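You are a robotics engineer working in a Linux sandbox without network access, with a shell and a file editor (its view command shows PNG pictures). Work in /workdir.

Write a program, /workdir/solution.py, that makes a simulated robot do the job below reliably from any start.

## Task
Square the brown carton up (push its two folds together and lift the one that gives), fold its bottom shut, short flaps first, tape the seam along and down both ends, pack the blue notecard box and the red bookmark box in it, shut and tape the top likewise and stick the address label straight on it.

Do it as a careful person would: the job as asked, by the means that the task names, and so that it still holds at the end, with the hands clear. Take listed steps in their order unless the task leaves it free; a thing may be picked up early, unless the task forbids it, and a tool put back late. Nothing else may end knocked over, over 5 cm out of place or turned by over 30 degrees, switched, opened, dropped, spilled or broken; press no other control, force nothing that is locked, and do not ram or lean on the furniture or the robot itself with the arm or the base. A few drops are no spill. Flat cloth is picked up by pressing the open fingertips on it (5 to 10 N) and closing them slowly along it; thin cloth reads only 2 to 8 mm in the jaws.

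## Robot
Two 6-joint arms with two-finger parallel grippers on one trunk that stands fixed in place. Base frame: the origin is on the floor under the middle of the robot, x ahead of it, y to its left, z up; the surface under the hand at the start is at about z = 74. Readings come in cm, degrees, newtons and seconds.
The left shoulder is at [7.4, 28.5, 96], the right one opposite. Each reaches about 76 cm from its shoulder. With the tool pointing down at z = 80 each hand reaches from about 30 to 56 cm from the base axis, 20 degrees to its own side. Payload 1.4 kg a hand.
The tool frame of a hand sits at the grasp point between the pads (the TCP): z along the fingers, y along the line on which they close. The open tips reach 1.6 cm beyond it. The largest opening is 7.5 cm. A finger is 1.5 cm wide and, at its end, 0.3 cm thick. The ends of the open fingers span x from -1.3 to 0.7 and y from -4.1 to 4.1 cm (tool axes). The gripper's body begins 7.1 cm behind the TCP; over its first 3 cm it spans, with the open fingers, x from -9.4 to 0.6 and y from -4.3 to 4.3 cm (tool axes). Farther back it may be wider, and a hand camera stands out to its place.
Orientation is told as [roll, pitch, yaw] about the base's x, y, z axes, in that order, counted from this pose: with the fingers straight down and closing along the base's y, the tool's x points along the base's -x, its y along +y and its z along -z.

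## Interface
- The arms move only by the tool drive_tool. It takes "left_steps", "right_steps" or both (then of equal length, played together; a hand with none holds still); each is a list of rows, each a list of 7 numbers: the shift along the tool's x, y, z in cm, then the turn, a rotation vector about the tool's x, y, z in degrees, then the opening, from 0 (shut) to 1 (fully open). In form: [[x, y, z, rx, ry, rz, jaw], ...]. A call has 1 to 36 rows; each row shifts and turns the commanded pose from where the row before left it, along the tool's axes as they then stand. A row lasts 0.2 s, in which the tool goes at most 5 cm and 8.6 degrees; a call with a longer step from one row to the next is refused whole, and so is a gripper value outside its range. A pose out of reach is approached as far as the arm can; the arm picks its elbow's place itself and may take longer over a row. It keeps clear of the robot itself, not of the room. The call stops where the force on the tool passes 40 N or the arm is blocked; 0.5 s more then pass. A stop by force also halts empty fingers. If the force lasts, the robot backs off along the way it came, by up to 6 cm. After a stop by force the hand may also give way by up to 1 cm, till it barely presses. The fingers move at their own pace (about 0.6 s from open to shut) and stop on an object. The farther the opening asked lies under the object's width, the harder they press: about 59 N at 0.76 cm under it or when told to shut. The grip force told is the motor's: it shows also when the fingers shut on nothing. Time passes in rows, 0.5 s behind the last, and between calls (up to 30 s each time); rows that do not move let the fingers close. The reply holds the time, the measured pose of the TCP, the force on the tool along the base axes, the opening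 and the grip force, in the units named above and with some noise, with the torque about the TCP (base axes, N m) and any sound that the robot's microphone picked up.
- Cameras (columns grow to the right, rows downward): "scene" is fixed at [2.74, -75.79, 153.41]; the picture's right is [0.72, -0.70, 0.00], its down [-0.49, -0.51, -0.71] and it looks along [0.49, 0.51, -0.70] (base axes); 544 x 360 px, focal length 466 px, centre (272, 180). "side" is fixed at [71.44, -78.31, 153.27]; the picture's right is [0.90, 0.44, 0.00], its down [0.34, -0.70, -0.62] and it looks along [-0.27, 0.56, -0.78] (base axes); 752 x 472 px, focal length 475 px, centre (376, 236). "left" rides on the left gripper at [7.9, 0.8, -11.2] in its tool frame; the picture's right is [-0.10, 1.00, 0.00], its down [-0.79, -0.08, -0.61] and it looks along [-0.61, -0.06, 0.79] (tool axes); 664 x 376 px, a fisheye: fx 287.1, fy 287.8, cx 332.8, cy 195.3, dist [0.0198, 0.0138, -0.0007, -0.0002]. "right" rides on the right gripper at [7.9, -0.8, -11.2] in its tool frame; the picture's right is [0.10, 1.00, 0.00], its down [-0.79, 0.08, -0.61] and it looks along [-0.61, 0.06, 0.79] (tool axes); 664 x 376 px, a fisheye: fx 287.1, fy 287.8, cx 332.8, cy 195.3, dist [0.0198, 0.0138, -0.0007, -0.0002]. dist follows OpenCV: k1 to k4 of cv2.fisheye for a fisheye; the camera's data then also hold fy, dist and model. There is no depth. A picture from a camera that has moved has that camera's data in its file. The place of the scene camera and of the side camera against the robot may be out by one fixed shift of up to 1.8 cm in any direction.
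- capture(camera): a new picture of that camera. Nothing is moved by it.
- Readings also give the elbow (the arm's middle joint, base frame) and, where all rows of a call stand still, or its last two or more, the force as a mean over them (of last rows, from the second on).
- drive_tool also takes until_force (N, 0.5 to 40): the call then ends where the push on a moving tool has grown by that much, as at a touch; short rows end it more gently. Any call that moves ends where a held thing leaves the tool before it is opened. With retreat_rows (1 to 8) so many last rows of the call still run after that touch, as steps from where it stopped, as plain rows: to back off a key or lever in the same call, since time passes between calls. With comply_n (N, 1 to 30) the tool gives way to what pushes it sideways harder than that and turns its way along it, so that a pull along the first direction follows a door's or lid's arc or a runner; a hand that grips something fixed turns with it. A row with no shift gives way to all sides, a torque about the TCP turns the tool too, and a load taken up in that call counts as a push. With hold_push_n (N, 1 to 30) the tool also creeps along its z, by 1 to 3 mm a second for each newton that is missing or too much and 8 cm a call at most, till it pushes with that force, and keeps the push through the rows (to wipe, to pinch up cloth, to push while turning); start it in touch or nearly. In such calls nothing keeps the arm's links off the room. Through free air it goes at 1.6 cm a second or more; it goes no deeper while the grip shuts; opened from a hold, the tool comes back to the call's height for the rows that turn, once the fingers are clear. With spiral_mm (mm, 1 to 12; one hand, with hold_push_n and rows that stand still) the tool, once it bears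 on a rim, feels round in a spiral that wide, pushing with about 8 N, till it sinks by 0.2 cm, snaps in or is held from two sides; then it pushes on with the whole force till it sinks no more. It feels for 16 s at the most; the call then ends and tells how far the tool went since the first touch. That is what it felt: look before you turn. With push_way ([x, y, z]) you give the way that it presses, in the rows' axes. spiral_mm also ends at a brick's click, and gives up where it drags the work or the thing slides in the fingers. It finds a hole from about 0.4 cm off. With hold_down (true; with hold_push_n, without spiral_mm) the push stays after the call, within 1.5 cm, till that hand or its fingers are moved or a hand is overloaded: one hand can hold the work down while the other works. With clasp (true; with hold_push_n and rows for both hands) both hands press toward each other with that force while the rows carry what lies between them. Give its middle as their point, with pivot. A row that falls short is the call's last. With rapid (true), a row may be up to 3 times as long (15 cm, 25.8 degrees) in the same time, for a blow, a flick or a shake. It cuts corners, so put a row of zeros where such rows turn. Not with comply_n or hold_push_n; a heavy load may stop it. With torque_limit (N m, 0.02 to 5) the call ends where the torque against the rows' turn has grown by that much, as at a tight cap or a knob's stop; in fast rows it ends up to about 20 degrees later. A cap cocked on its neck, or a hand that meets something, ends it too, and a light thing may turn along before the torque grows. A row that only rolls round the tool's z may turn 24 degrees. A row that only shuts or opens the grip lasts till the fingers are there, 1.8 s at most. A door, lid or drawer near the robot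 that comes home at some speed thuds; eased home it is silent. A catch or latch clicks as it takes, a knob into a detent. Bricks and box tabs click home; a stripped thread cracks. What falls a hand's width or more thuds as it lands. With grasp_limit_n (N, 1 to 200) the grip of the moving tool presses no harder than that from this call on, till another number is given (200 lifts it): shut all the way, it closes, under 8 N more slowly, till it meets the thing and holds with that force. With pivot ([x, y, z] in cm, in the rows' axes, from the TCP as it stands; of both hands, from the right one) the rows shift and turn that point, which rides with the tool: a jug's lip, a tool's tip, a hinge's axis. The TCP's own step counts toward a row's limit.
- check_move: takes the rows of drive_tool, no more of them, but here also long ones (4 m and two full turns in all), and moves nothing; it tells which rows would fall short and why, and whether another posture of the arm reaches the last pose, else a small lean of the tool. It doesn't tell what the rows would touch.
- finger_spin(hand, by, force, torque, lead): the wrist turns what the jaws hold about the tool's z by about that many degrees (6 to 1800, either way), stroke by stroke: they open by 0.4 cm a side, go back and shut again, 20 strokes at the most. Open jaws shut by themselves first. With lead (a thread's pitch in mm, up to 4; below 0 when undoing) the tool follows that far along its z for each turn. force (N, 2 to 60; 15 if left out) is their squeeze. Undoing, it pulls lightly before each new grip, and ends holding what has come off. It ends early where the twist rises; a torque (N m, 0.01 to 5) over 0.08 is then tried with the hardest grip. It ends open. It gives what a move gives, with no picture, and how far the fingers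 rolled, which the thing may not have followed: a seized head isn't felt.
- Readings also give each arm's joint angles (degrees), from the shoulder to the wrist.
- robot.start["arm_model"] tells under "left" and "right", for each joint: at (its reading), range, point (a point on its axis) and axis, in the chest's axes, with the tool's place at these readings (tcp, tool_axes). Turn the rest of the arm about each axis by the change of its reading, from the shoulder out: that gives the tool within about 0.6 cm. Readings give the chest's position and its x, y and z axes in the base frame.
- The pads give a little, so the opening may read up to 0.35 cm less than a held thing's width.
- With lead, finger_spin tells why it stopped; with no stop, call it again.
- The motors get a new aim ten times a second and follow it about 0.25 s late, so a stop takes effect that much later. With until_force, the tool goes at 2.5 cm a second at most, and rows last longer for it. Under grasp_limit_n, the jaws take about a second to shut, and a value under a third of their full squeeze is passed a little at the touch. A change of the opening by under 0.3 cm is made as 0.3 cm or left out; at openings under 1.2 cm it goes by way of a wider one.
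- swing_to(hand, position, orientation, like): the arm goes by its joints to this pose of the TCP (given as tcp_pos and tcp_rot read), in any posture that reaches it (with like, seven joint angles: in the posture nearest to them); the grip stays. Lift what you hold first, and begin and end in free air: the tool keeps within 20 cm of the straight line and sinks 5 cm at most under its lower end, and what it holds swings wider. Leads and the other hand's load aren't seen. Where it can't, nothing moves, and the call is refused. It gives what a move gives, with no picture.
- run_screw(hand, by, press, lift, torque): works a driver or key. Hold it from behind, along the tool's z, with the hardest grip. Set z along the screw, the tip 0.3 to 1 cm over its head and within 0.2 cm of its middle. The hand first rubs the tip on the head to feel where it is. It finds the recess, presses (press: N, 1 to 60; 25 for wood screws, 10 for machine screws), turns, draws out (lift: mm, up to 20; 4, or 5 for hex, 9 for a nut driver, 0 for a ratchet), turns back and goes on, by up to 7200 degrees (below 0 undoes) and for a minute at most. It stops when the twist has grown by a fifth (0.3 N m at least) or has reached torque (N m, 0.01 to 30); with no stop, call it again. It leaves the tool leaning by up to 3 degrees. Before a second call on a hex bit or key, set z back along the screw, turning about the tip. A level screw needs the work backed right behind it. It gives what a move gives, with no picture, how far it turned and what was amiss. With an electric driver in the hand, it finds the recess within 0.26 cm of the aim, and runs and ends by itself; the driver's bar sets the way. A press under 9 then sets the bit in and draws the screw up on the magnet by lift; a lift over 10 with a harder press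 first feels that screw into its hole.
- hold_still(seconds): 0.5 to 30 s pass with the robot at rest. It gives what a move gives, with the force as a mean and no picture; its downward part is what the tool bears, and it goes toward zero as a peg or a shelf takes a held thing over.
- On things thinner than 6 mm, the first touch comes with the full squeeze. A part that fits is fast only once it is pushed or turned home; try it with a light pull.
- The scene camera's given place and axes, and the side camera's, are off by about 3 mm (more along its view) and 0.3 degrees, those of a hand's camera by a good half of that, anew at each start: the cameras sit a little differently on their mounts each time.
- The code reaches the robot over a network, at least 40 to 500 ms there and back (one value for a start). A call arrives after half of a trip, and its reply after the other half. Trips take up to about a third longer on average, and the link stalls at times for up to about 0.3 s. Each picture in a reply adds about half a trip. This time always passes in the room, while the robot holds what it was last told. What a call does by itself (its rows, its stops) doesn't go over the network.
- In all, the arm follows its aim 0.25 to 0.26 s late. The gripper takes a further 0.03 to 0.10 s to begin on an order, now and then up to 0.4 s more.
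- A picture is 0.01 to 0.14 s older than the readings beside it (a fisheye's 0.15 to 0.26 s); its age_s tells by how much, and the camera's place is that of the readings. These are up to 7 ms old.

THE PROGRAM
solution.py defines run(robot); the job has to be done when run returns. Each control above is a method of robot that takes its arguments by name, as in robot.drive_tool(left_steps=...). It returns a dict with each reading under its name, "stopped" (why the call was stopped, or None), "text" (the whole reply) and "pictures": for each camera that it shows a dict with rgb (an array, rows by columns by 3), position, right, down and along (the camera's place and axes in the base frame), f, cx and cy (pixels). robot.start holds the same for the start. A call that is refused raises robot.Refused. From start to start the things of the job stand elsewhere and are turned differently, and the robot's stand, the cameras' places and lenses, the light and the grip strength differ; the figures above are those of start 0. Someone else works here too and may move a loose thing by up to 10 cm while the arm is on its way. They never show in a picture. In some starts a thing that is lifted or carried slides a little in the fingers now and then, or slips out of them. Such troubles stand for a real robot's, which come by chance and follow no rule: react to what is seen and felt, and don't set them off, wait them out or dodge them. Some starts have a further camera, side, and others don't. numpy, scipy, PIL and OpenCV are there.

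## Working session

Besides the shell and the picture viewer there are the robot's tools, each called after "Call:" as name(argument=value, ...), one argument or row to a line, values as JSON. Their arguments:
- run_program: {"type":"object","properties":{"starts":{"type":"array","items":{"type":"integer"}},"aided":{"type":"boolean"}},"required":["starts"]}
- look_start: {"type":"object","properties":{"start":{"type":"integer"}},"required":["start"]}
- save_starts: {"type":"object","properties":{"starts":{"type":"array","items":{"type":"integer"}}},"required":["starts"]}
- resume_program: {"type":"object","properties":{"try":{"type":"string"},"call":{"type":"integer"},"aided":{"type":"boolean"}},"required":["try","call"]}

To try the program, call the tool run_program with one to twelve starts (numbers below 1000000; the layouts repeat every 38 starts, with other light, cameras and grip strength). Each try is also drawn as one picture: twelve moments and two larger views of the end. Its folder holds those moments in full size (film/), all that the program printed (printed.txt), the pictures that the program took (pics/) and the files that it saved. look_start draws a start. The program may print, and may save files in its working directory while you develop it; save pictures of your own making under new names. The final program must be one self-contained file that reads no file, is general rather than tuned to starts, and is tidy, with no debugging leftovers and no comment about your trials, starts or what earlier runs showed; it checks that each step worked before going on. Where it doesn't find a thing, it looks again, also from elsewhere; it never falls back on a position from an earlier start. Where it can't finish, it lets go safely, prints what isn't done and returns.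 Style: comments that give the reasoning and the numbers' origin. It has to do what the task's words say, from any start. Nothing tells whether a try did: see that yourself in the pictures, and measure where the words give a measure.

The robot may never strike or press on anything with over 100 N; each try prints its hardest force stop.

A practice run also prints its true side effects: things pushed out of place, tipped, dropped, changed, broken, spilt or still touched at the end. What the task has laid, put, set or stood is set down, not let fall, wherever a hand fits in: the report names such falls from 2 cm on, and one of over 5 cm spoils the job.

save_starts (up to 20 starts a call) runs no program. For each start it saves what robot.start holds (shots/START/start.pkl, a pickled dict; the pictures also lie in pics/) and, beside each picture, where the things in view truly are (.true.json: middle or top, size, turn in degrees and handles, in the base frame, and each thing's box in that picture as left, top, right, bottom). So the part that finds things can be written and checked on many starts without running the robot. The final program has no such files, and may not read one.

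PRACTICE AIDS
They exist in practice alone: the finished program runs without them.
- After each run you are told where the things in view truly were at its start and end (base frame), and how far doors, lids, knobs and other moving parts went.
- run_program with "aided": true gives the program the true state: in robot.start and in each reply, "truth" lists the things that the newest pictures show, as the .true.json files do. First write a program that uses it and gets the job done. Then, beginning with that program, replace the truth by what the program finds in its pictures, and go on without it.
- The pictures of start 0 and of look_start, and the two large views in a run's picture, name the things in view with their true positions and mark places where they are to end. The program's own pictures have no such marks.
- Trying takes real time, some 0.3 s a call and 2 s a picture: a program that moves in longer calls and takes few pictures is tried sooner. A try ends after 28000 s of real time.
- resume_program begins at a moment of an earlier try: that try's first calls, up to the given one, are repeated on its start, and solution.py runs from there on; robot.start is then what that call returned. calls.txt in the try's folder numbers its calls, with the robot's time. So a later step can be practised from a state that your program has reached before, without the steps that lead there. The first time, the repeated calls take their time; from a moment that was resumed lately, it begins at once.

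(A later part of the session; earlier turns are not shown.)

```bash
cd /workdir && ls && wc -l src/*.py
```

```text
dev
lg
pics
pv
runs
shots
solution.py
src
start0
v
vw
x
   102 src/00_head.py
   365 src/10_arm.py
   200 src/20_eyes.py
   255 src/30_shapes.py
   294 src/40_room.py
   180 src/50_carry.py
   209 src/60_square.py
   209 src/65_flaps.py
   141 src/70_tape.py
    96 src/75_turn.py
    67 src/77_pack.py
   125 src/80_label.py
   123 src/90_job.py
  2366 total
```

```bash
cd /workdir && cat src/00_head.py src/10_arm.py
```

```text
"""Square a flat carton up, close and tape its bottom, pack it, close and tape its top, label it.

Lengths are in cm, angles in degrees, forces in N, all in the robot's base frame.
"""
import re
from copy import copy
from dataclasses import dataclass, field, replace
from functools import partial
from itertools import combinations, islice, product

import cv2
import numpy as np
from scipy.optimize import least_squares
from scipy.spatial.transform import Rotation

X, Y, Z = np.eye(3)
HANDS = ("left", "right")
TABLE = 74.0


class Failed(Exception):
    """A step did not work; the message says what was missing."""


class Slipped(Failed):
    """What a hand carried has left its fingers."""


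# ---------------------------------------------------------------- geometry

def vec(*values):
    return np.array(values if len(values) > 1 else values[0], float)


def unit(v):
    return vec(v) / np.linalg.norm(v)


def sin(degrees):
    return np.sin(np.radians(degrees))


def cos(degrees):
    return np.cos(np.radians(degrees))


def wrap(degrees, period=360):
    return (degrees + period / 2) % period - period / 2


def heading(v):
    return np.degrees(np.arctan2(v[1], v[0]))


def level(degrees):
    """The level direction with that heading."""
    return vec(cos(degrees), sin(degrees), 0)


def turned(turn):
    """The matrix of a rotation vector given in degrees."""
    return Rotation.from_rotvec(vec(turn), degrees=True).as_matrix()


def turn_of(matrix):
    return Rotation.from_matrix(matrix).as_rotvec(degrees=True)


def axes(z, x):
    """Tool axes with z along the fingers and x as near to the given x as can be."""
    z = unit(z)
    x = unit(x - z * (z @ x))
    return np.c_[x, np.cross(z, x), z]


DOWN = np.diag([-1.0, 1.0, -1.0])


def pointing(towards, tilt, roll=0):
    """Fingers tilted from straight down towards a heading; at roll 0 the camera is behind them."""
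    return turned(Z * towards) @ turned(-Y * tilt) @ DOWN @ turned(Z * roll)


@dataclass
class Box:
    centre: np.ndarray
    axes: np.ndarray
    half: np.ndarray

    def distance(self, points):
        out = np.abs((points - self.centre) @ self.axes) - self.half
        return np.linalg.norm(np.maximum(out, 0), axis=-1) + np.minimum(out.max(axis=-1), 0)

    def corners(self):
        signs = vec([(x, y, z) for x in (-1, 1) for y in (-1, 1) for z in (-1, 1)])
        return self.centre + (signs * self.half) @ self.axes.T


def on_table(place, yaw, size):
    return Box(vec(place[0], place[1], TABLE + size[2] / 2), turned(Z * yaw), vec(size) / 2)


# ---------------------------------------------------------------- the arms

# Lengths and limits as robot.start["arm_model"] gives them. The joints are counted alike for
# both arms: heading, shoulder, elbow, wrist pitch, wrist yaw (0 = straight), roll.
UPPER_ARM, FOREARM, ELBOW_SET, WRIST_LINK = 26.4, 25.23, 13.76, 7.42
TCP_FROM_WRIST = vec(4.46, 0, 16.6)
LOWEST = vec(-140, -88, 15, -88, -88, -118)
HIGHEST = vec(140, 118, 175, 88, 88, 118)
# N cm per degree: how far the joints trail their command under a load.
STIFFNESS = vec(140, 140, 140, 18, 18, 18)
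# Beyond that, gears and links give by this share more, which the readings do not show.
UNREAD_GIVE = 0.046
TIP = vec(0, 0, 1.6)
OPENING = 7.5
# The beam that carries the arms, and the mast on it.
TRUNK = (Box(vec(0, 0, 84), np.eye(3), vec(15, 45, 5)), Box(vec(-6, 0, 130), np.eye(3), vec(4, 4, 45)))


@dataclass
class Mount:
    """Where an arm's shoulder stands, how it leans, and by how much each joint's reading is off."""
    place: np.ndarray
    turn: np.ndarray = field(default_factory=lambda: np.eye(3))
    offsets: np.ndarray = field(default_factory=lambda: np.zeros(6))


# What the robot believes of itself; its readings and commands are in these terms.
BELIEVED = {"left": Mount(vec(6, 30, 96)), "right": Mount(vec(6, -30, 96))}


def joints_for(mount, place, turn):
    wrist = (place - turn @ TCP_FROM_WRIST - mount.place) @ mount.turn
    turn = mount.turn.T @ turn
    out = level(heading(wrist))
    fingers = turn[:, 2]
    pitch = np.arctan2(fingers @ out, -fingers[2])
    reach = wrist @ out - 2 - WRIST_LINK * np.sin(pitch)
    height = wrist[2] + WRIST_LINK * np.cos(pitch)
    span = (reach ** 2 + height ** 2 - UPPER_ARM ** 2 - FOREARM ** 2) / (2 * UPPER_ARM * FOREARM)
    bend = np.arccos(np.clip(span, -1, 1))
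    lean = np.arctan2(reach, height) - np.arctan2(FOREARM * np.sin(bend),
                                                  UPPER_ARM + FOREARM * np.cos(bend))
    back = -out * np.cos(pitch) - Z * np.sin(pitch)
    yaw = np.arcsin(np.clip(fingers[1] * out[0] - fingers[0] * out[1], -1, 1))
    roll = np.arctan2(turn[:, 0] @ np.cross(fingers, back), turn[:, 0] @ back)
    q = np.degrees([0, lean, bend, np.pi - pitch - lean - bend, yaw, roll])
    return q + vec(heading(wrist), 0, ELBOW_SET, -ELBOW_SET, 0, 0) - mount.offsets


def slack(q):
    """Degrees left to the nearest joint limit; below 0 the pose is out of reach."""
    return np.minimum(q - LOWEST, HIGHEST - q).min(axis=-1)


class Posture:
    """Where the links are, for one set of joint angles or a whole array of them."""

    def __init__(self, mount, q):
        a = np.moveaxis(q + mount.offsets, -1, 0)[..., None]
        ahead, left, up = mount.turn.T
        out = ahead * cos(a[0]) + left * sin(a[0])
        side = np.cross(up, out)

        def in_plane(from_up):
            return out * sin(from_up) + up * cos(from_up)

        self.root = mount.place
        self.shoulder = mount.place + 2 * out
        self.elbow = self.shoulder + UPPER_ARM * in_plane(a[1])
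        self.forearm_root = self.elbow + 6 * in_plane(a[1] + a[2] - 90)
        self.knuckle = self.elbow + FOREARM * in_plane(a[1] + a[2] - ELBOW_SET)
        link = in_plane(a[1] + a[2] + a[3])
        self.front = in_plane(a[1] + a[2] + a[3] - 90)
        self.wrist = self.knuckle + WRIST_LINK * link
        z = link * cos(a[4]) + side * sin(a[4])
        x = -self.front * cos(a[5]) - np.cross(z, self.front) * sin(a[5])
        self.turn = np.stack([x, np.cross(z, x), z], axis=-1)
        self.place = self.wrist + self.turn @ TCP_FROM_WRIST
        self.joint_axes = (up, side, side, side, self.front, z)

    def torques(self, force, point):
        pivots = (self.root, self.shoulder, self.elbow, self.knuckle, self.wrist, self.wrist)
        return vec([axis @ np.cross(point - pivot, force) for axis, pivot in zip(self.joint_axes, pivots)])

    def sag(self):
        """How far the arm's own weight turns each joint without its reading showing it."""
        weights = ((13, (self.shoulder + self.elbow) / 2, 2), (12, (self.elbow + self.knuckle) / 2, 3),
                   (4, self.wrist, 4), (10, self.wrist + self.turn @ vec(1, 0, 5), 6))
        torque = sum(self.torques(-weight * Z, point) * (np.arange(6) < joints)
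                     for weight, point, joints in weights)
        return UNREAD_GIVE * torque / STIFFNESS

    def balls(self, in_hand):
        """Centres and radii of balls that fill the arm; in_hand lists those of the tool."""
        links = [(self.shoulder + (self.elbow - self.shoulder) * k, 4.5) for k in (0.3, 0.55, 0.8, 1)]
        links += [(self.forearm_root + (self.knuckle - self.forearm_root) * k, 3.8)
                  for k in np.linspace(0, 1, 6)]
        links += [(self.wrist + 6 * self.front, 4.3), (self.knuckle + 4 * self.front, 3)]
        held = self.place[..., None, :] + in_hand[:, :3] @ np.swapaxes(self.turn, -1, -2)
        centres = np.concatenate([np.stack([c for c, _ in links], axis=-2), held], axis=-2)
        return centres, np.r_[[r for _, r in links], in_hand[:, 3]]


def hand_balls(jaw):
    """The gripper as balls (x, y, z, radius in the tool frame): wedge fingers, body, camera."""
    gap = jaw * OPENING / 2
    balls = [(-4.46, 0, z, 3.2) for z in (-11, -14, -17)]
    balls += [(2, 0, -12.5, 1), (4.5, 0, -12.5, 1), (8.3, 0, -12.6, 2.1)]
    balls += [(x, y, -8.6, 1.9) for x in (-7.9, -4.4, -0.9) for y in (-2.8, 2.8)]
    for s in (-1, 1):
        balls += [(-0.2, s * (gap + 0.15), 0.9, 0.7), (-0.6, s * (gap + 0.3), -0.8, 1.1)]
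        balls += [(x, s * (0.8 * gap + 0.5), -3, 1.3) for x in (-0.6, -2.6)]
        balls += [(x, s * (0.6 * gap + 0.9), -5.6, 1.5) for x in (-0.8, -4.4)]
    return vec(balls)


# So many of an arm's balls come before those of the fingers.
ABOVE_FINGERS = 24


def gap_to(balls, boxes):
    centres, radii = balls
    # The first two balls, next to the shoulder, always lie close to the trunk.
    gaps = [(box.distance(centres[..., 2:, :]) - radii[2:]).min(axis=-1) for box in TRUNK]
    return np.min(gaps + [(box.distance(centres) - radii).min(axis=-1) for box in boxes], axis=0)


def gap_between(first, second):
    apart = np.linalg.norm(first[0][..., None, :] - second[0][..., None, :, :], axis=-1)
    return (apart - first[1][:, None] - second[1]).min(axis=(-1, -2))


def other_than(hand):
    return HANDS[hand == "left"]


@dataclass
class Aim:
    """A pose for the TCP, the jaws' opening, and a force to exert through a point in the tool's frame."""
    place: np.ndarray
    turn: np.ndarray
    jaw: float = None
    force: np.ndarray = field(default_factory=lambda: np.zeros(3))
    contact: np.ndarray = field(default_factory=TIP.copy)

    def shifted(self, by):
        return replace(self, place=self.place + by)

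    def backed(self, by):
        return Aim(self.place - by * self.turn[:, 2], self.turn, self.jaw)

    def towards(self, other, k):
        return Aim(self.place + k * (other.place - self.place),
                   self.turn @ turned(k * turn_of(self.turn.T @ other.turn)),
                   other.jaw, self.force + k * (other.force - self.force), other.contact)

    @property
    def tip(self):
        return self.place + self.turn @ TIP


def tips_at(point, turn, jaw=None, force=(0, 0, 0)):
    return Aim(point - turn @ TIP, turn, jaw, vec(force))


@dataclass
class Load:
    """What a hand carries, in its tool frame."""
    weight: float = 0.0
    centre: np.ndarray = field(default_factory=lambda: np.zeros(3))
    balls: np.ndarray = field(default_factory=lambda: np.zeros((0, 4)))


class Arms:
    """Moves the arms to absolute poses, allowing for their softness and keeping clear of things."""

    def __init__(self, robot):
        self.robot = robot
        self.reply = robot.start
        self.mount = dict(BELIEVED)
        self.load = {hand: Load() for hand in HANDS}
        self.command = {hand: self.reading(hand) for hand in HANDS}
        self.aim = {hand: self.measured(hand) for hand in HANDS}
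        self.random = np.random.default_rng(0)
        self.heard = ""

    def reading(self, hand):
        turn = Rotation.from_euler("xyz", self.reply[hand + "_tcp_rot"], degrees=True).as_matrix()
        return Aim(vec(self.reply[hand + "_tcp_pos"]), turn @ DOWN, min(1.0, self.width(hand) / OPENING))

    def bent_joints(self, hand, reading):
        """The joint angles behind a reading, with what they give unseen under weight and load."""
        q, commanded = (joints_for(BELIEVED[hand], a.place, a.turn) for a in (reading, self.command[hand]))
        return q + Posture(BELIEVED[hand], q).sag() + UNREAD_GIVE * (q - commanded)

    def measured(self, hand):
        """Where the tool truly is."""
        reading = self.reading(hand)
        posture = Posture(self.mount[hand], self.bent_joints(hand, reading))
        return Aim(posture.place, posture.turn, reading.jaw)

    def width(self, hand):
        return max(0.0, self.reply[hand + "_grip_width"])

    def joints(self, hand, aim=None):
        aim = aim or self.aim[hand]
        return joints_for(self.mount[hand], aim.place, aim.turn)

    def command_for(self, hand, aim):
        """The joints are springs: to exert a force, command them that far beyond the pose."""
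        q = self.joints(hand, aim)
        if slack(q) < -1:
            raise Failed(f"the {hand} hand cannot reach {aim.place.round()}")
        posture, load = Posture(self.mount[hand], q), self.load[hand]
        torque = posture.torques(aim.force, aim.place + aim.turn @ aim.contact)
        torque += posture.torques(load.weight * Z, aim.place + aim.turn @ load.centre)
        q = q - posture.sag() + (1 + UNREAD_GIVE) * torque / STIFFNESS
        posture = Posture(BELIEVED[hand], np.clip(q, LOWEST + 1.5, HIGHEST - 1.5))
        return Aim(posture.place, posture.turn, aim.jaw)

    def move(self, step=2.0, turn=6.0, options=None, **ways):
        """Run through lists of aims, one list a hand, together; False if the robot stopped early."""
        ways = {hand: way if isinstance(way, list) else [way] for hand, way in ways.items()}
        rows = {hand: [] for hand in ways}
        last = {hand: (self.aim[hand], self.command[hand]) for hand in ways}
        for aims in zip(*ways.values()):
            new, count = {}, 1
            for hand, aim in zip(ways, aims):
                aim = replace(aim, jaw=last[hand][0].jaw) if aim.jaw is None else aim
                new[hand] = (aim, self.command_for(hand, aim))
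                before, after = last[hand][1], new[hand][1]
                count = max(count, np.linalg.norm(after.place - before.place) / step,
                            np.linalg.norm(turn_of(before.turn.T @ after.turn)) / turn)
            count = int(np.ceil(count - 1e-6))
            for hand in ways:
                rows[hand] += [tuple(a.towards(b, k / count) for a, b in zip(last[hand], new[hand]))
                               for k in range(1, count + 1)]
            last = new
        for first in range(0, len(rows[hand]), 36):
            pressing = {other: aim for other, aim in self.aim.items() if other not in ways and aim.force.any()}
            if self.send({hand: r[first:first + 36] for hand, r in rows.items()}, options or {}):
                continue
            stop = self.reply["stopped"] or ""
            if "left the tool" not in stop:
                return False
            if any(self.load[hand].weight for hand in ways if hand in stop or len(ways) == 1):
                raise Slipped(stop)
            # The robot also says so when card that lay between open fingers moves away.
            row = re.search(r"row (\d+)", stop)
            done = min(first + (int(row[1]) if row else 36), len(rows[hand]) - 1)
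            ways = {hand: [aim for aim, _ in r[done:]] for hand, r in rows.items()}
            return self.move(step, turn, options, **ways, **{h: [aim] * len(ways[hand]) for h, aim in pressing.items()})
        return True

    def send(self, rows, options):
        steps = {}
        for hand, pairs in rows.items():
            steps[hand + "_steps"] = []
            for aim, command in pairs:
                before = self.command[hand]
                row = [*((command.place - before.place) @ before.turn),
                       *turn_of(before.turn.T @ command.turn), command.jaw]
                steps[hand + "_steps"].append([float(v) for v in row])
                self.aim[hand], self.command[hand] = aim, command
        self.reply = self.robot.drive_tool(**steps, **options)
        self.heard += str(self.reply.get("heard") or "")
        stopped = self.reply["stopped"] or any("out of reach" in key for key in self.reply)
        if stopped:
            # After a stop the robot counts its rows from where the tools stand.
            for hand in HANDS if self.reply["stopped"] else rows:
                self.command[hand] = replace(self.reading(hand), jaw=self.aim[hand].jaw)
                self.aim[hand] = replace(self.measured(hand), jaw=self.aim[hand].jaw)
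        return not stopped

    def grip(self, hand, jaw, **options):
        """Open or shut the jaws and return what they then hold."""
        self.move(options=options, **{hand: replace(self.aim[hand], jaw=jaw)})
        return self.width(hand)

    def balls(self, hand, q, jaw=None, load=None):
        in_hand = hand_balls(self.aim[hand].jaw if jaw is None else jaw)
        return Posture(self.mount[hand], q).balls(np.r_[in_hand, (load or self.load[hand]).balls])

    def clearance(self, hand, q, boxes, jaw=None):
        """The least gap between that arm, at joint angles q, and the boxes, the trunk and its twin."""
        balls, other = self.balls(hand, q, jaw), other_than(hand)
        return np.minimum(gap_to(balls, boxes), gap_between(balls, self.balls(other, self.joints(other))))

    def ease(self, boxes, touched=(), loads=None, **ways):
        """The room in cm that the ways would leave; 4 degrees of a joint or 0.5 cm of reach count as 1.

        The fingers and their load may meet the touched boxes, and the hand come 2 cm closer to them.
        """
        room, balls = np.inf, []
        for hand, way in ways.items():
            way = way if isinstance(way, list) else [way]
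            q = vec([self.joints(hand, aim) for aim in way])
            unreached = (UPPER_ARM + FOREARM) * (1 - cos((q[:, 2].min() - ELBOW_SET) / 2))
            room = min(room, slack(q).min() / 4, 2 * unreached)
            if room < 0:
                return room - 5
            centres, radii = self.balls(hand, q, max(aim.jaw or 0 for aim in way), (loads or {}).get(hand))
            balls.append((centres, radii))
            room = min(room, gap_to(balls[-1], boxes).min(),
                       gap_to((centres[:, :ABOVE_FINGERS], radii[:ABOVE_FINGERS] - 2), touched).min())
        return min(room, gap_between(*balls).min()) if len(balls) == 2 else room

    def route(self, hand, goal, boxes, jaw, margin):
        """Joint-space corners of a short way to the goal that keeps the margin, or None."""
        start = self.joints(hand)
        lever = vec(1, 1, 0.8, 0.5, 0.45, 0.3)
        ends = [(q, self.clearance(hand, q, boxes, jaw) - 0.3) for q in (start, goal)]

        def length(a, b):
            return np.linalg.norm((a - b) * lever, axis=-1)

        def free(a, b):
            q = np.linspace(a, b, int(length(a, b) / 2.5) + 2)
            # Close to its ends the way may be as tight as they are.
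            need = np.min([gap + 0.12 * length(q, end) for end, gap in ends], axis=0)
            return (self.clearance(hand, q, boxes, jaw) >= np.minimum(need, margin)).all()

        if free(start, goal):
            return [start, goal]
        for spread in (15, 30, 45):
            mix = self.random.uniform(-0.1, 1.1, (400, 1))
            via = start + mix * (goal - start) + self.random.normal(0, spread, (400, 6))
            via = via[slack(via) > 6]
            via = via[self.clearance(hand, via, boxes, jaw) > margin]
            via = via[np.argsort(length(via, start) + length(via, goal))][:70]
            near, far = [], []
            for q in via:
                from_start, to_goal = free(start, q), free(q, goal)
                if from_start and to_goal:
                    return [start, q, goal]
                near += [q] * bool(from_start)
                far += [q] * bool(to_goal)
            pairs = sorted(((a, b) for a in near for b in far),
                           key=lambda p: length(start, p[0]) + length(*p) + length(p[1], goal))
            for a, b in pairs[:80]:
                if free(a, b):
                    return [start, a, b, goal]
        return None

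    def travel(self, hand, aim, boxes):
        """Go through free air to the aim."""
        goal = self.joints(hand, aim)
        if slack(goal) < 0:
            raise Failed(f"the {hand} hand cannot reach {aim.place.round()}")
        jaw = self.aim[hand].jaw if aim.jaw is None else aim.jaw
        widest = max(jaw, self.aim[hand].jaw)
        for _ in range(3):
            # The tool cuts corners and trails its command by up to 2 cm in a quick move.
            corners = self.route(hand, goal, boxes, widest, 3) or self.route(hand, goal, boxes, widest, 1)
            if corners is None:
                break
            way = []
            for a, b in zip(corners, corners[1:]):
                posture = Posture(self.mount[hand], np.linspace(a, b, int(np.abs(a - b).max() / 4) + 2)[1:])
                way += [Aim(p, t, jaw) for p, t in zip(posture.place, posture.turn)]
            if self.move(step=4.5, turn=8.4, **{hand: way}):
                return
        raise Failed(f"the {hand} hand finds no free way to {aim.place.round()}")
```

```bash
cd /workdir && cat src/20_eyes.py src/30_shapes.py
```

```text
# ---------------------------------------------------------------- the cameras

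class View:
    """A picture with its camera's place, axes (right, down, along) and lens."""

    def __init__(self, camera, picture):
        self.camera = camera
        self.rgb = picture["rgb"]
        self.place = vec(picture["position"])
        self.turn = Rotation.from_matrix(np.c_[picture["right"], picture["down"], picture["along"]]).as_matrix()
        self.focal = vec(picture["f"], picture.get("fy", picture["f"]))
        self.middle = vec(picture["cx"], picture["cy"])
        self.bend = [*picture["dist"][::-1], 1] if picture.get("model") == "fisheye" else None
        # Pixels that show the robot itself or what it holds.
        self.hidden = np.zeros(self.rgb.shape[:2], np.uint8)
        self.joints = None
        self.table_tint, self.table_light = np.zeros(3), 4.6

    def pixels(self, points):
        p = (points - self.place) @ self.turn
        if self.bend is None:
            return self.middle + self.focal * p[..., :2] / np.maximum(p[..., 2:], 1e-3)
        across = np.linalg.norm(p[..., :2], axis=-1, keepdims=True) + 1e-9
        angle = np.arctan2(across, p[..., 2:])
        return self.middle + self.focal * p[..., :2] / across * angle * np.polyval(self.bend, angle ** 2)

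    def sample(self, points):
        """The colours seen at a grid of points, and where the view of them is free."""
        at = self.pixels(points).astype(np.float32)
        colours = cv2.remap(self.rgb.astype(np.float32), at, None, cv2.INTER_LINEAR)
        free = cv2.remap(1 - self.hidden.astype(np.float32), at, None, cv2.INTER_LINEAR) > 0.99
        rays = points - self.place
        # A fisheye's picture ends in a black rim some 62 degrees off its axis.
        return colours, free & (rays @ self.turn[:, 2] > cos(60) * np.linalg.norm(rays, axis=-1))

    def hide(self, centres, radii):
        around = np.arange(0, 360, 24)[:, None]
        for centre, radius in zip(centres, radii):
            ray = centre - self.place
            far = np.linalg.norm(ray)
            if far > radius + 0.3 and ray @ self.turn[:, 2] > 0:
                a, b, _ = axes(ray, self.turn[:, 0] + 1e-3).T
                rim = centre + (a * cos(around) + b * sin(around)) * radius / np.sqrt(1 - (radius / far) ** 2)
                cv2.fillPoly(self.hidden, [np.clip(self.pixels(rim), -3000, 3000).astype(np.int32)], 1)


class Eyes:
    """Takes pictures and puts their cameras where they truly are."""

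    def __init__(self, robot, arms):
        self.robot, self.arms = robot, arms
        pictures = robot.start["pictures"]
        self.fixed = [camera for camera in ("scene", "side") if camera in pictures]
        # Each camera's place and axes, as told and as found: in its tool's frame, or else the room's.
        self.told = {}
        for camera in (*HANDS, *self.fixed):
            view = View(camera, pictures.get(camera) or robot.capture(camera=camera)["pictures"][camera])
            tool = arms.reading(camera) if camera in HANDS else Aim(np.zeros(3), np.eye(3))
            self.told[camera] = ((view.place - tool.place) @ tool.turn, tool.turn.T @ view.turn)
        self.seat = dict(self.told)

    def take(self, camera):
        view = View(camera, self.robot.capture(camera=camera)["pictures"][camera])
        if camera in HANDS:
            place, turn = self.told[camera]
            turn = view.turn @ turn.T
            view.joints = self.arms.bent_joints(camera, Aim(view.place - turn @ place, turn))
        self.locate(view)
        for hand in HANDS:
            own = hand == camera
            joints = view.joints if own else self.arms.joints(hand, self.arms.measured(hand))
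            centres, radii = self.arms.balls(hand, joints, self.arms.reading(hand).jaw)
            view.hide(centres, radii + (0.35 if own else 1.2))
        table_in(view)
        return view

    def locate(self, view):
        view.place, view.turn = self.seat[view.camera]
        if view.camera in HANDS:
            tool = Posture(self.arms.mount[view.camera], view.joints)
            view.place, view.turn = tool.place + tool.turn @ view.place, tool.turn @ view.turn


def tint_and_light(colours):
    """Log colour split into a part that shade does not change and the brightness."""
    logs = np.log(colours + 6)
    light = logs.mean(axis=-1)
    return logs - light[..., None], light


# ---------------------------------------------------------------- calibration

# The readings of the arms are off by some degrees a joint, which puts the fingers centimetres
# from where they are believed to be. The table's mottled top serves as a target: the same spot,
# seen from many postures, has to come out at the same place.
PER_CM = 3
PLAN = np.stack(np.broadcast_arrays(*np.ix_(np.arange(14, 96, 1 / PER_CM), np.arange(-78, 54, 1 / PER_CM)),
                                    TABLE), axis=-1)
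# Postures of the right arm (the left one mirrors them) in which each joint takes widely different
# angles while the camera looks at the table and the hand stays 15 cm above it.
SURVEY = vec((-25, 6, 84, 75, -18, -6), (-26, -26, 147, -3, 31, -86), (-24, -12, 130, 48, 70, -1),
             (-19, 18, 116, 65, 53, 100), (3, 24, 68, 73, -11, 67), (34, 42, 43, 69, 5, -102),
             (55, 22, 111, 61, -45, -96), (63, 21, 115, 27, -74, -61))
MIRROR = {"left": vec(-1, 1, 1, 1, -1, -1), "right": np.ones(6)}


def table_in(view):
    """On the plan's grid: the brightness seen and where that is bare table. Notes the table's colour."""
    colours, free = view.sample(PLAN)
    rays = PLAN - view.place
    free &= -rays[..., 2] > 0.4 * np.linalg.norm(rays, axis=-1)
    tint, light = tint_and_light(colours)
    grey = free & (np.abs(tint).max(axis=-1) < 0.25) & (light > 3) & (light < 5.3)
    if grey.sum() < 300:
        return light, np.zeros_like(grey)
    view.table_tint, view.table_light = np.median(tint[grey], axis=0), np.median(light[grey])
    bare = free & (np.abs(tint - view.table_tint).max(axis=-1) < 0.1) & (np.abs(light - view.table_light) < 0.6)
    return light, cv2.erode(bare.astype(np.uint8), np.ones((5, 5), np.uint8)) > 0


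def mottling(view):
    light, bare = table_in(view)
    bare = bare.astype(np.float32)
    fine, coarse = (cv2.GaussianBlur(light * bare, (0, 0), cm * PER_CM)
                    / (cv2.GaussianBlur(bare, (0, 0), cm * PER_CM) + 1e-4) for cm in (0.25, 1.2))
    return np.clip(fine - coarse, -0.07, 0.07) * bare, bare


def same_spots(first, second, reach):
    """Pairs of places on the plan at which two pictures show the same 8 cm patch of table."""
    half, reach, pitch = 4 * PER_CM, int(reach * PER_CM), 5 * PER_CM
    size = 2 * half + 1
    shared = np.minimum(*(cv2.blur(bare, (size, size)) for _, bare in (first, second))) > 0.85
    first, second = np.pad(first[0], half), np.pad(second[0], half + reach)
    pairs = []
    for i, j in np.argwhere(shared[::pitch, ::pitch]) * pitch:
        likeness = cv2.matchTemplate(second[i:i + size + 2 * reach, j:j + size + 2 * reach],
                                     first[i:i + size, j:j + size], cv2.TM_CCOEFF_NORMED)
        a, b = np.unravel_index(likeness.argmax(), likeness.shape)
        if likeness[a, b] > 0.65 and 0 < a < 2 * reach and 0 < b < 2 * reach:
            low, top, high = np.c_[likeness[a - 1:a + 2, b], likeness[a, b - 1:b + 2]]
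            peak = vec(a, b) - reach + (high - low) / (2 * (2 * top - low - high) + 1e-9)
            pairs.append((PLAN[i, j], PLAN[i, j] + np.r_[peak, 0] / PER_CM))
    return vec(pairs).reshape(-1, 2, 3)


def calibrate(eyes, views):
    """Find the arms' mounts and the cameras' seats. Returns the matches and their median error."""
    cameras = [*HANDS, *eyes.fixed]
    # Expected errors in cm and degrees. An arm: joint offsets, shoulder's place, its lean.
    # A camera: place and turn. Each picture's joints may have some play of their own.
    spread = [[3] * 6 + [0.7] * 3 + [1] * 2] * 2 + [[0.15] * 3 + [0.2] * 3] * 2
    spread += [[1] * 3 + [0.3] * 3] * len(eyes.fixed) + [[0.08] * 6 * len(views)]
    cuts, spread = np.cumsum([len(s) for s in spread])[:-1], np.concatenate(spread)

    def placed(guess):
        parts = np.split(guess * spread, cuts)
        for hand, e in zip(HANDS, parts):
            eyes.arms.mount[hand] = Mount(BELIEVED[hand].place + e[6:9], turned([*e[9:], 0]), e[:6])
        places, turns = np.zeros((len(views), 3)), np.zeros((len(views), 3, 3))
        for camera, e in zip(cameras, parts[2:]):
            place, turn = eyes.seat[camera] = eyes.told[camera][0] + e[:3], turned(e[3:]) @ eyes.told[camera][1]
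            own = [k for k, view in enumerate(views) if view.camera == camera]
            if camera in HANDS:
                tool = Posture(eyes.arms.mount[camera],
                               vec([views[k].joints for k in own]) + parts[-1].reshape(-1, 6)[own])
                place, turn = tool.place + tool.turn @ place, tool.turn @ turn
            places[own], turns[own] = place, turn
        return places, turns

    def misses(guess):
        places, turns = placed(guess)
        directions = np.einsum("nkij,nkj->nki", turns[pairs], rays)
        stretch = (TABLE - places[pairs][..., 2]) / directions[..., 2]
        spots = places[pairs] + directions * stretch[..., None]
        # Divided by the stretch, or the fit would gain by shrinking the whole scene.
        return (spots[:, 0, :2] - spots[:, 1, :2]) / stretch.mean(axis=1)[:, None]

    def costs(guess):
        e = misses(guess) / tolerance
        return np.r_[(e / (1 + (e ** 2).sum(axis=1, keepdims=True) / 2) ** 0.4).ravel(), guess]

    guess = np.zeros(len(spread))
    for reach, tolerance in ((8, 1), (3, 0.25), (1.2, 0.07)):
        patterns = [mottling(view) for view in views]
        pairs, rays = [], []
        for i, j in combinations(range(len(views)), 2):
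            spots = same_spots(patterns[i], patterns[j], reach)
            if len(spots) >= 3:
                pairs += [(i, j)] * len(spots)
                rays += [[(spot - views[k].place) @ views[k].turn for spot, k in zip(two, (i, j))]
                         for two in spots]
        if len(pairs) < 30:
            return len(pairs), np.inf
        pairs, rays = np.array(pairs), vec(rays)
        guess = least_squares(costs, guess, max_nfev=20).x
        for view, place, turn in zip(views, *placed(guess)):
            view.place, view.turn = place, turn
    return len(pairs), np.median(np.abs(misses(guess)))

# ---------------------------------------------------------------- shapes in pictures

def above(value, edge, soft=0.04):
    return np.clip((value - edge) / (2 * soft) + 0.5, 0, 1)


def colour_classes(colours, view):
    """How well each pixel fits each material, from 0 to 1.

    The table is neutral grey, so its colour in the same picture takes out the lamp and the camera.
    The edges lie midway between the materials' log colour ratios.
    """
    tint, light = tint_and_light(colours)
    tint, light = tint - view.table_tint, light - view.table_light
    redder, yellower = tint[..., 0] - tint[..., 1], tint[..., 1] - tint[..., 2]
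    red = above(redder, 0.25, 0.08) * above(0.55 * redder, yellower)
    card = above(yellower, 0.15) * above(yellower, 0.9 * redder)
    roll = above(yellower, 0.45, 0.1)
    blue = above(-redder - yellower, 0.2, 0.06)
    white = above(light, 0.45, 0.1) * above(0.14, np.abs(yellower)) * above(0.3, np.abs(redder))
    # Glare turns any material white, and the small boxes have white in their print.
    return {"card": np.maximum(card, 0.5 * white), "gun": np.max([red, roll, 0.65 * white], axis=0), "white": white,
            "blue": np.maximum(blue, 0.75 * white), "red": np.maximum(red, 0.75 * white)}


class Sight:
    """What one picture says about a thing: a cut-out around it, each pixel for it or against it."""

    def __init__(self, view, centre, radius, material, table, others=()):
        ray = centre - view.place
        far = np.linalg.norm(ray)
        slope = min(1.4, radius / np.sqrt(max(far ** 2 - radius ** 2, 1)))
        self.place, self.turn = view.place, axes(ray, view.turn[:, 0] + 1e-3)
        self.focal = min(1.3 * view.focal[0], 130 / slope)
        self.half = int(self.focal * slope)
        steps = np.arange(-self.half, self.half + 1) / self.focal
        self.rays = np.stack(np.broadcast_arrays(steps, steps[:, None], 1), axis=-1) @ self.turn.T
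        self.colours, free = view.sample(self.place + self.rays)
        for other in others:
            free &= self.cover(other.parts()) == 0
        votes = 2 * colour_classes(self.colours, view)[material] - 1
        # Beyond the table the room may have any colour, so there a match proves nothing.
        behind = self.place + self.rays * (TABLE - self.place[2]) / np.minimum(self.rays[..., 2:], -1e-3)
        votes = np.where(table.distance(behind) < 0.1, votes, np.minimum(votes, 0))
        self.votes = (votes * free).astype(np.float32)
        # A pixel's area at the thing, with the sharper picture counting for more.
        self.weight = far / self.focal

    def cover(self, parts):
        mask = np.zeros(self.rays.shape[:2], np.uint8)
        p = (np.concatenate(parts) - self.place) @ self.turn
        pixels = (16 * (self.half + self.focal * p[:, :2] / np.maximum(p[:, 2:], 1))).astype(np.int32)
        first = 0
        for part in parts:
            cv2.fillConvexPoly(mask, cv2.convexHull(pixels[first:first + len(part)]), 1, cv2.LINE_8, 4)
            first += len(part)
        return mask

    def score(self, parts):
        return self.weight * float(np.vdot(self.votes, self.cover(parts)))


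def agreement(sights, parts):
    """From -1 to 1, how far the pixels inside the outline show the thing, and the share seen at all."""
    masks = [sight.cover(parts) for sight in sights]
    seen = sum(s.weight * np.abs(s.votes[m > 0]).sum() for s, m in zip(sights, masks))
    whole = sum(s.weight * m.sum() for s, m in zip(sights, masks))
    return sum(sight.score(parts) for sight in sights) / (seen + 1), seen / (whole + 1)


def best_fit(sights, shape, spread):
    """The changes to a shape, expected to be about as large as spread, that suit the pictures best.

    An evolution strategy: try a cloud of changes, then move and reshape the cloud towards the best.
    """
    random, size = np.random.default_rng(0), len(spread)
    middle, cloud = np.zeros(size), np.eye(size)
    for _ in range(14 + 2 * size):
        tries = random.multivariate_normal(middle, cloud, 16 + 4 * size)
        scores = []
        for one in tries:
            parts = shape(one * spread).parts()
            scores.append(sum(sight.score(parts) for sight in sights) - 0.5 * one @ one)
        best = tries[np.argsort(scores)[-4 - size:]] - middle
        middle, cloud = middle + best.mean(axis=0), 0.4 * cloud + 0.6 * best.T @ best / len(best)
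    return shape(middle * spread)


def block(x, y, z):
    """The corners of a block between those limits."""
    return vec([(a, b, c) for a in x for b in y for c in z])


def drum(x, y, z, radius):
    return vec([(x + radius * cos(a), y + radius * sin(a), c) for a in range(0, 360, 20) for c in z])


@dataclass
class Thing:
    """A rigid thing: its outline as convex parts, and the box around it, in its own frame."""
    name: str
    material: str
    size: np.ndarray
    outline: list
    place: np.ndarray = field(default_factory=lambda: np.zeros(3))
    turn: np.ndarray = field(default_factory=lambda: np.eye(3))

    def parts(self):
        return [self.place + part @ self.turn.T for part in self.outline]

    def box(self):
        return Box(self.place, self.turn, self.size / 2)

    def slid(self, change):
        return replace(self, place=self.place + (*change[:2], 0), turn=turned(Z * change[2]) @ self.turn)

    @property
    def yaw(self):
        return heading(self.turn[:, 0])


def brick(name, material, size, height=None):
    size = vec(size)
    return Thing(name, material, size, [block(*np.outer(size, (-0.5, 0.5)))],
                 Z * (TABLE + (height or size[2] / 2)))


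def plan_votes(views, material, height, table):
    """On a 1 cm grid at that height: how far the pictures agree that the material is there."""
    grid = PLAN[::PER_CM, ::PER_CM] * (1, 1, 0) + Z * height
    total, count = np.zeros(grid.shape[:2]), np.zeros(grid.shape[:2])
    for view in views:
        colours, free = view.sample(grid)
        rays = grid - view.place
        weight = free * np.maximum(-rays[..., 2] / np.linalg.norm(rays, axis=-1) - 0.3, 0)
        total += weight * (2 * colour_classes(colours, view)[material] - 1)
        count += weight
    votes = (total / (count + 0.05)).astype(np.float32)
    return grid, np.where(table.distance(PLAN[::PER_CM, ::PER_CM]) < 0.1, votes, np.minimum(votes, 0))


def search_plan(views, thing, table, others=()):
    """The place and turn, to about 1 cm and 5 degrees, at which the thing's plan fits best."""
    grid, votes = plan_votes(views, thing.material, thing.place[2], table)
    for other in others:
        for part in other.parts():
            corners = np.round(part[:, 1::-1] - grid[0, 0, 1::-1]).astype(np.int32)
            cv2.fillConvexPoly(votes, cv2.convexHull(corners), -0.5)
    half = int(max(np.linalg.norm(part[:, :2] - thing.place[:2], axis=1).max() for part in thing.parts())) + 3
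    best = (-np.inf, None)
    for yaw in range(0, 360, 6):
        inside = np.zeros((2 * half + 1,) * 2, np.uint8)
        for part in thing.slid((0, 0, yaw)).parts():
            corners = np.round(part[:, 1::-1] - thing.place[1::-1] + half).astype(np.int32)
            cv2.fillConvexPoly(inside, cv2.convexHull(corners), 1)
        # The rim around it must not be of the same colour, or any larger patch would do.
        rim = cv2.dilate(inside, np.ones((5, 5), np.uint8)) - inside
        fit = cv2.filter2D(votes, -1, inside / inside.sum() - 0.5 * rim / rim.sum(),
                           borderType=cv2.BORDER_CONSTANT)
        at = np.unravel_index(fit.argmax(), fit.shape)
        if fit[at] > best[0]:
            best = (fit[at], thing.slid((*(grid[at] - thing.place)[:2], yaw)))
    return best[1]


# ---------------------------------------------------------------- the things of the job

# Sizes are those of the things themselves. The carton: between the middles of its walls.
LENGTH, WIDTH, HEIGHT, CARD = 21.0, 14.4, 9.6, 0.35
# Per wall (two short, two long): its flaps' creases from mid-height, their length and width.
CREASE, FLAP, FLAP_WIDTH = vec(4.4, 4.4, 4.8, 4.8), vec(7.2, 7.2, 7.4, 7.4), vec(13.4, 13.4, 20.4, 20.4)


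@dataclass
class Carton:
    """The axes run along the long walls, across them, and through the tube to its upper end.

    Walls and flaps are counted: short at +x, short at -x, long at +y, long at -y.
    A flap is at 0 degrees in line with its wall and at 90 when shut.
    """
    place: np.ndarray
    turn: np.ndarray
    corner: float = 90.0
    upper: np.ndarray = field(default_factory=lambda: np.zeros(4))
    lower: np.ndarray = field(default_factory=lambda: np.zeros(4))
    name = "carton"
    material = "card"

    def walls(self):
        """Each wall's middle, the direction along it and its inward normal."""
        d, n, _ = self.turn.T
        short, out = n * sin(self.corner) - d * cos(self.corner), d * sin(self.corner) + n * cos(self.corner)
        middles = self.place + vec(d * LENGTH, -d * LENGTH, short * WIDTH, -short * WIDTH) / 2
        return middles, vec(short, short, d, d), vec(-out, out, -n, n)

    def parts(self):
        middles, along, inward = self.walls()
        u = self.turn[:, 2]
        plates = [(middles, along * vec(WIDTH, WIDTH, LENGTH, LENGTH)[:, None], CREASE[:, None] * 2 * u, inward)]
        for end, angles in ((u, self.upper[:, None]), (-u, self.lower[:, None])):
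            reach = (end * cos(angles) + inward * sin(angles)) * FLAP[:, None]
            plates.append((middles + CREASE[:, None] * end + reach / 2, along * FLAP_WIDTH[:, None], reach,
                           inward * cos(angles) - end * sin(angles)))
        signs = block((-0.5, 0.5), (-0.5, 0.5), (-CARD / 2, CARD / 2))
        return [part for centres, *edges in plates for part in centres[:, None] + signs @ np.stack(edges, axis=1)]

    def hinge(self, k):
        """The middle of an upper flap's crease, and the way in which it folds."""
        middles, _, inward = self.walls()
        return middles[k] + CREASE[k] * self.turn[:, 2], inward[k]

    def box(self):
        corners = (np.concatenate(self.parts()) - self.place) @ self.turn
        low, high = corners.min(axis=0), corners.max(axis=0)
        return Box(self.place + self.turn @ (low + high) / 2, self.turn, (high - low) / 2)

    def slid(self, change):
        return replace(self, place=self.place + (*change[:2], 0), turn=turned(Z * change[2]) @ self.turn)

    def bent(self, change):
        """Slid, with its corner angle changed, and the upper flaps if the change goes on."""
        corner = self.corner + change[3]
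        rise = self.turn[2, 1] * WIDTH / 2 * (sin(corner) - sin(self.corner))
        return replace(self, place=self.place + rise * Z, corner=corner,
                       upper=self.upper + (change[4:] if len(change) > 4 else 0)).slid(change)

    @property
    def yaw(self):
        return heading(self.turn[:, 0])


def lying_carton(place, yaw, corner):
    """The tube on one of its long walls."""
    d = level(yaw)
    return Carton(vec(*place[:2], TABLE + CARD / 2 + WIDTH / 2 * sin(corner)), np.c_[d, Z, np.cross(d, Z)], corner)


def standing_carton(place, yaw, on_flaps):
    """The tube on end: on its open flaps, or on its shut bottom."""
    if on_flaps:
        return Carton(vec(*place[:2], TABLE + CREASE[2] + FLAP[2]), turned(Z * yaw))
    return Carton(vec(*place[:2], TABLE + CREASE[2] + CARD / 2), turned(Z * yaw), lower=SHUT)


SHUT = np.full(4, 90.0)
# Two layers of card with a little air between them.
FLAT = 3.5
GOODS = (brick("blue notecard box", "blue", (5.4, 9.6, 3.2)), brick("red bookmark box", "red", (4.6, 12, 2.6)))
LABEL = brick("label", "white", (6.4, 9.6, 0.02), height=7.5)
FEEDER = brick("label feeder", None, (12, 11.8, 7.5))
# The leaflet leans back on a stand; its white lower margin is what is looked for.
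LEAFLET_FOOT = brick("leaflet", "white", (1.5, 42, 1.5))
GUN = Thing("tape gun", "gun", vec(30.7, 12.5, 5.8),
            [drum(3.75, 0.85, (-2.35, 2.45), 5.4), block((-15.25, -3), (-2.8, -0.6), (-1.75, 1.75))], Z * (TABLE + 2.9))
```

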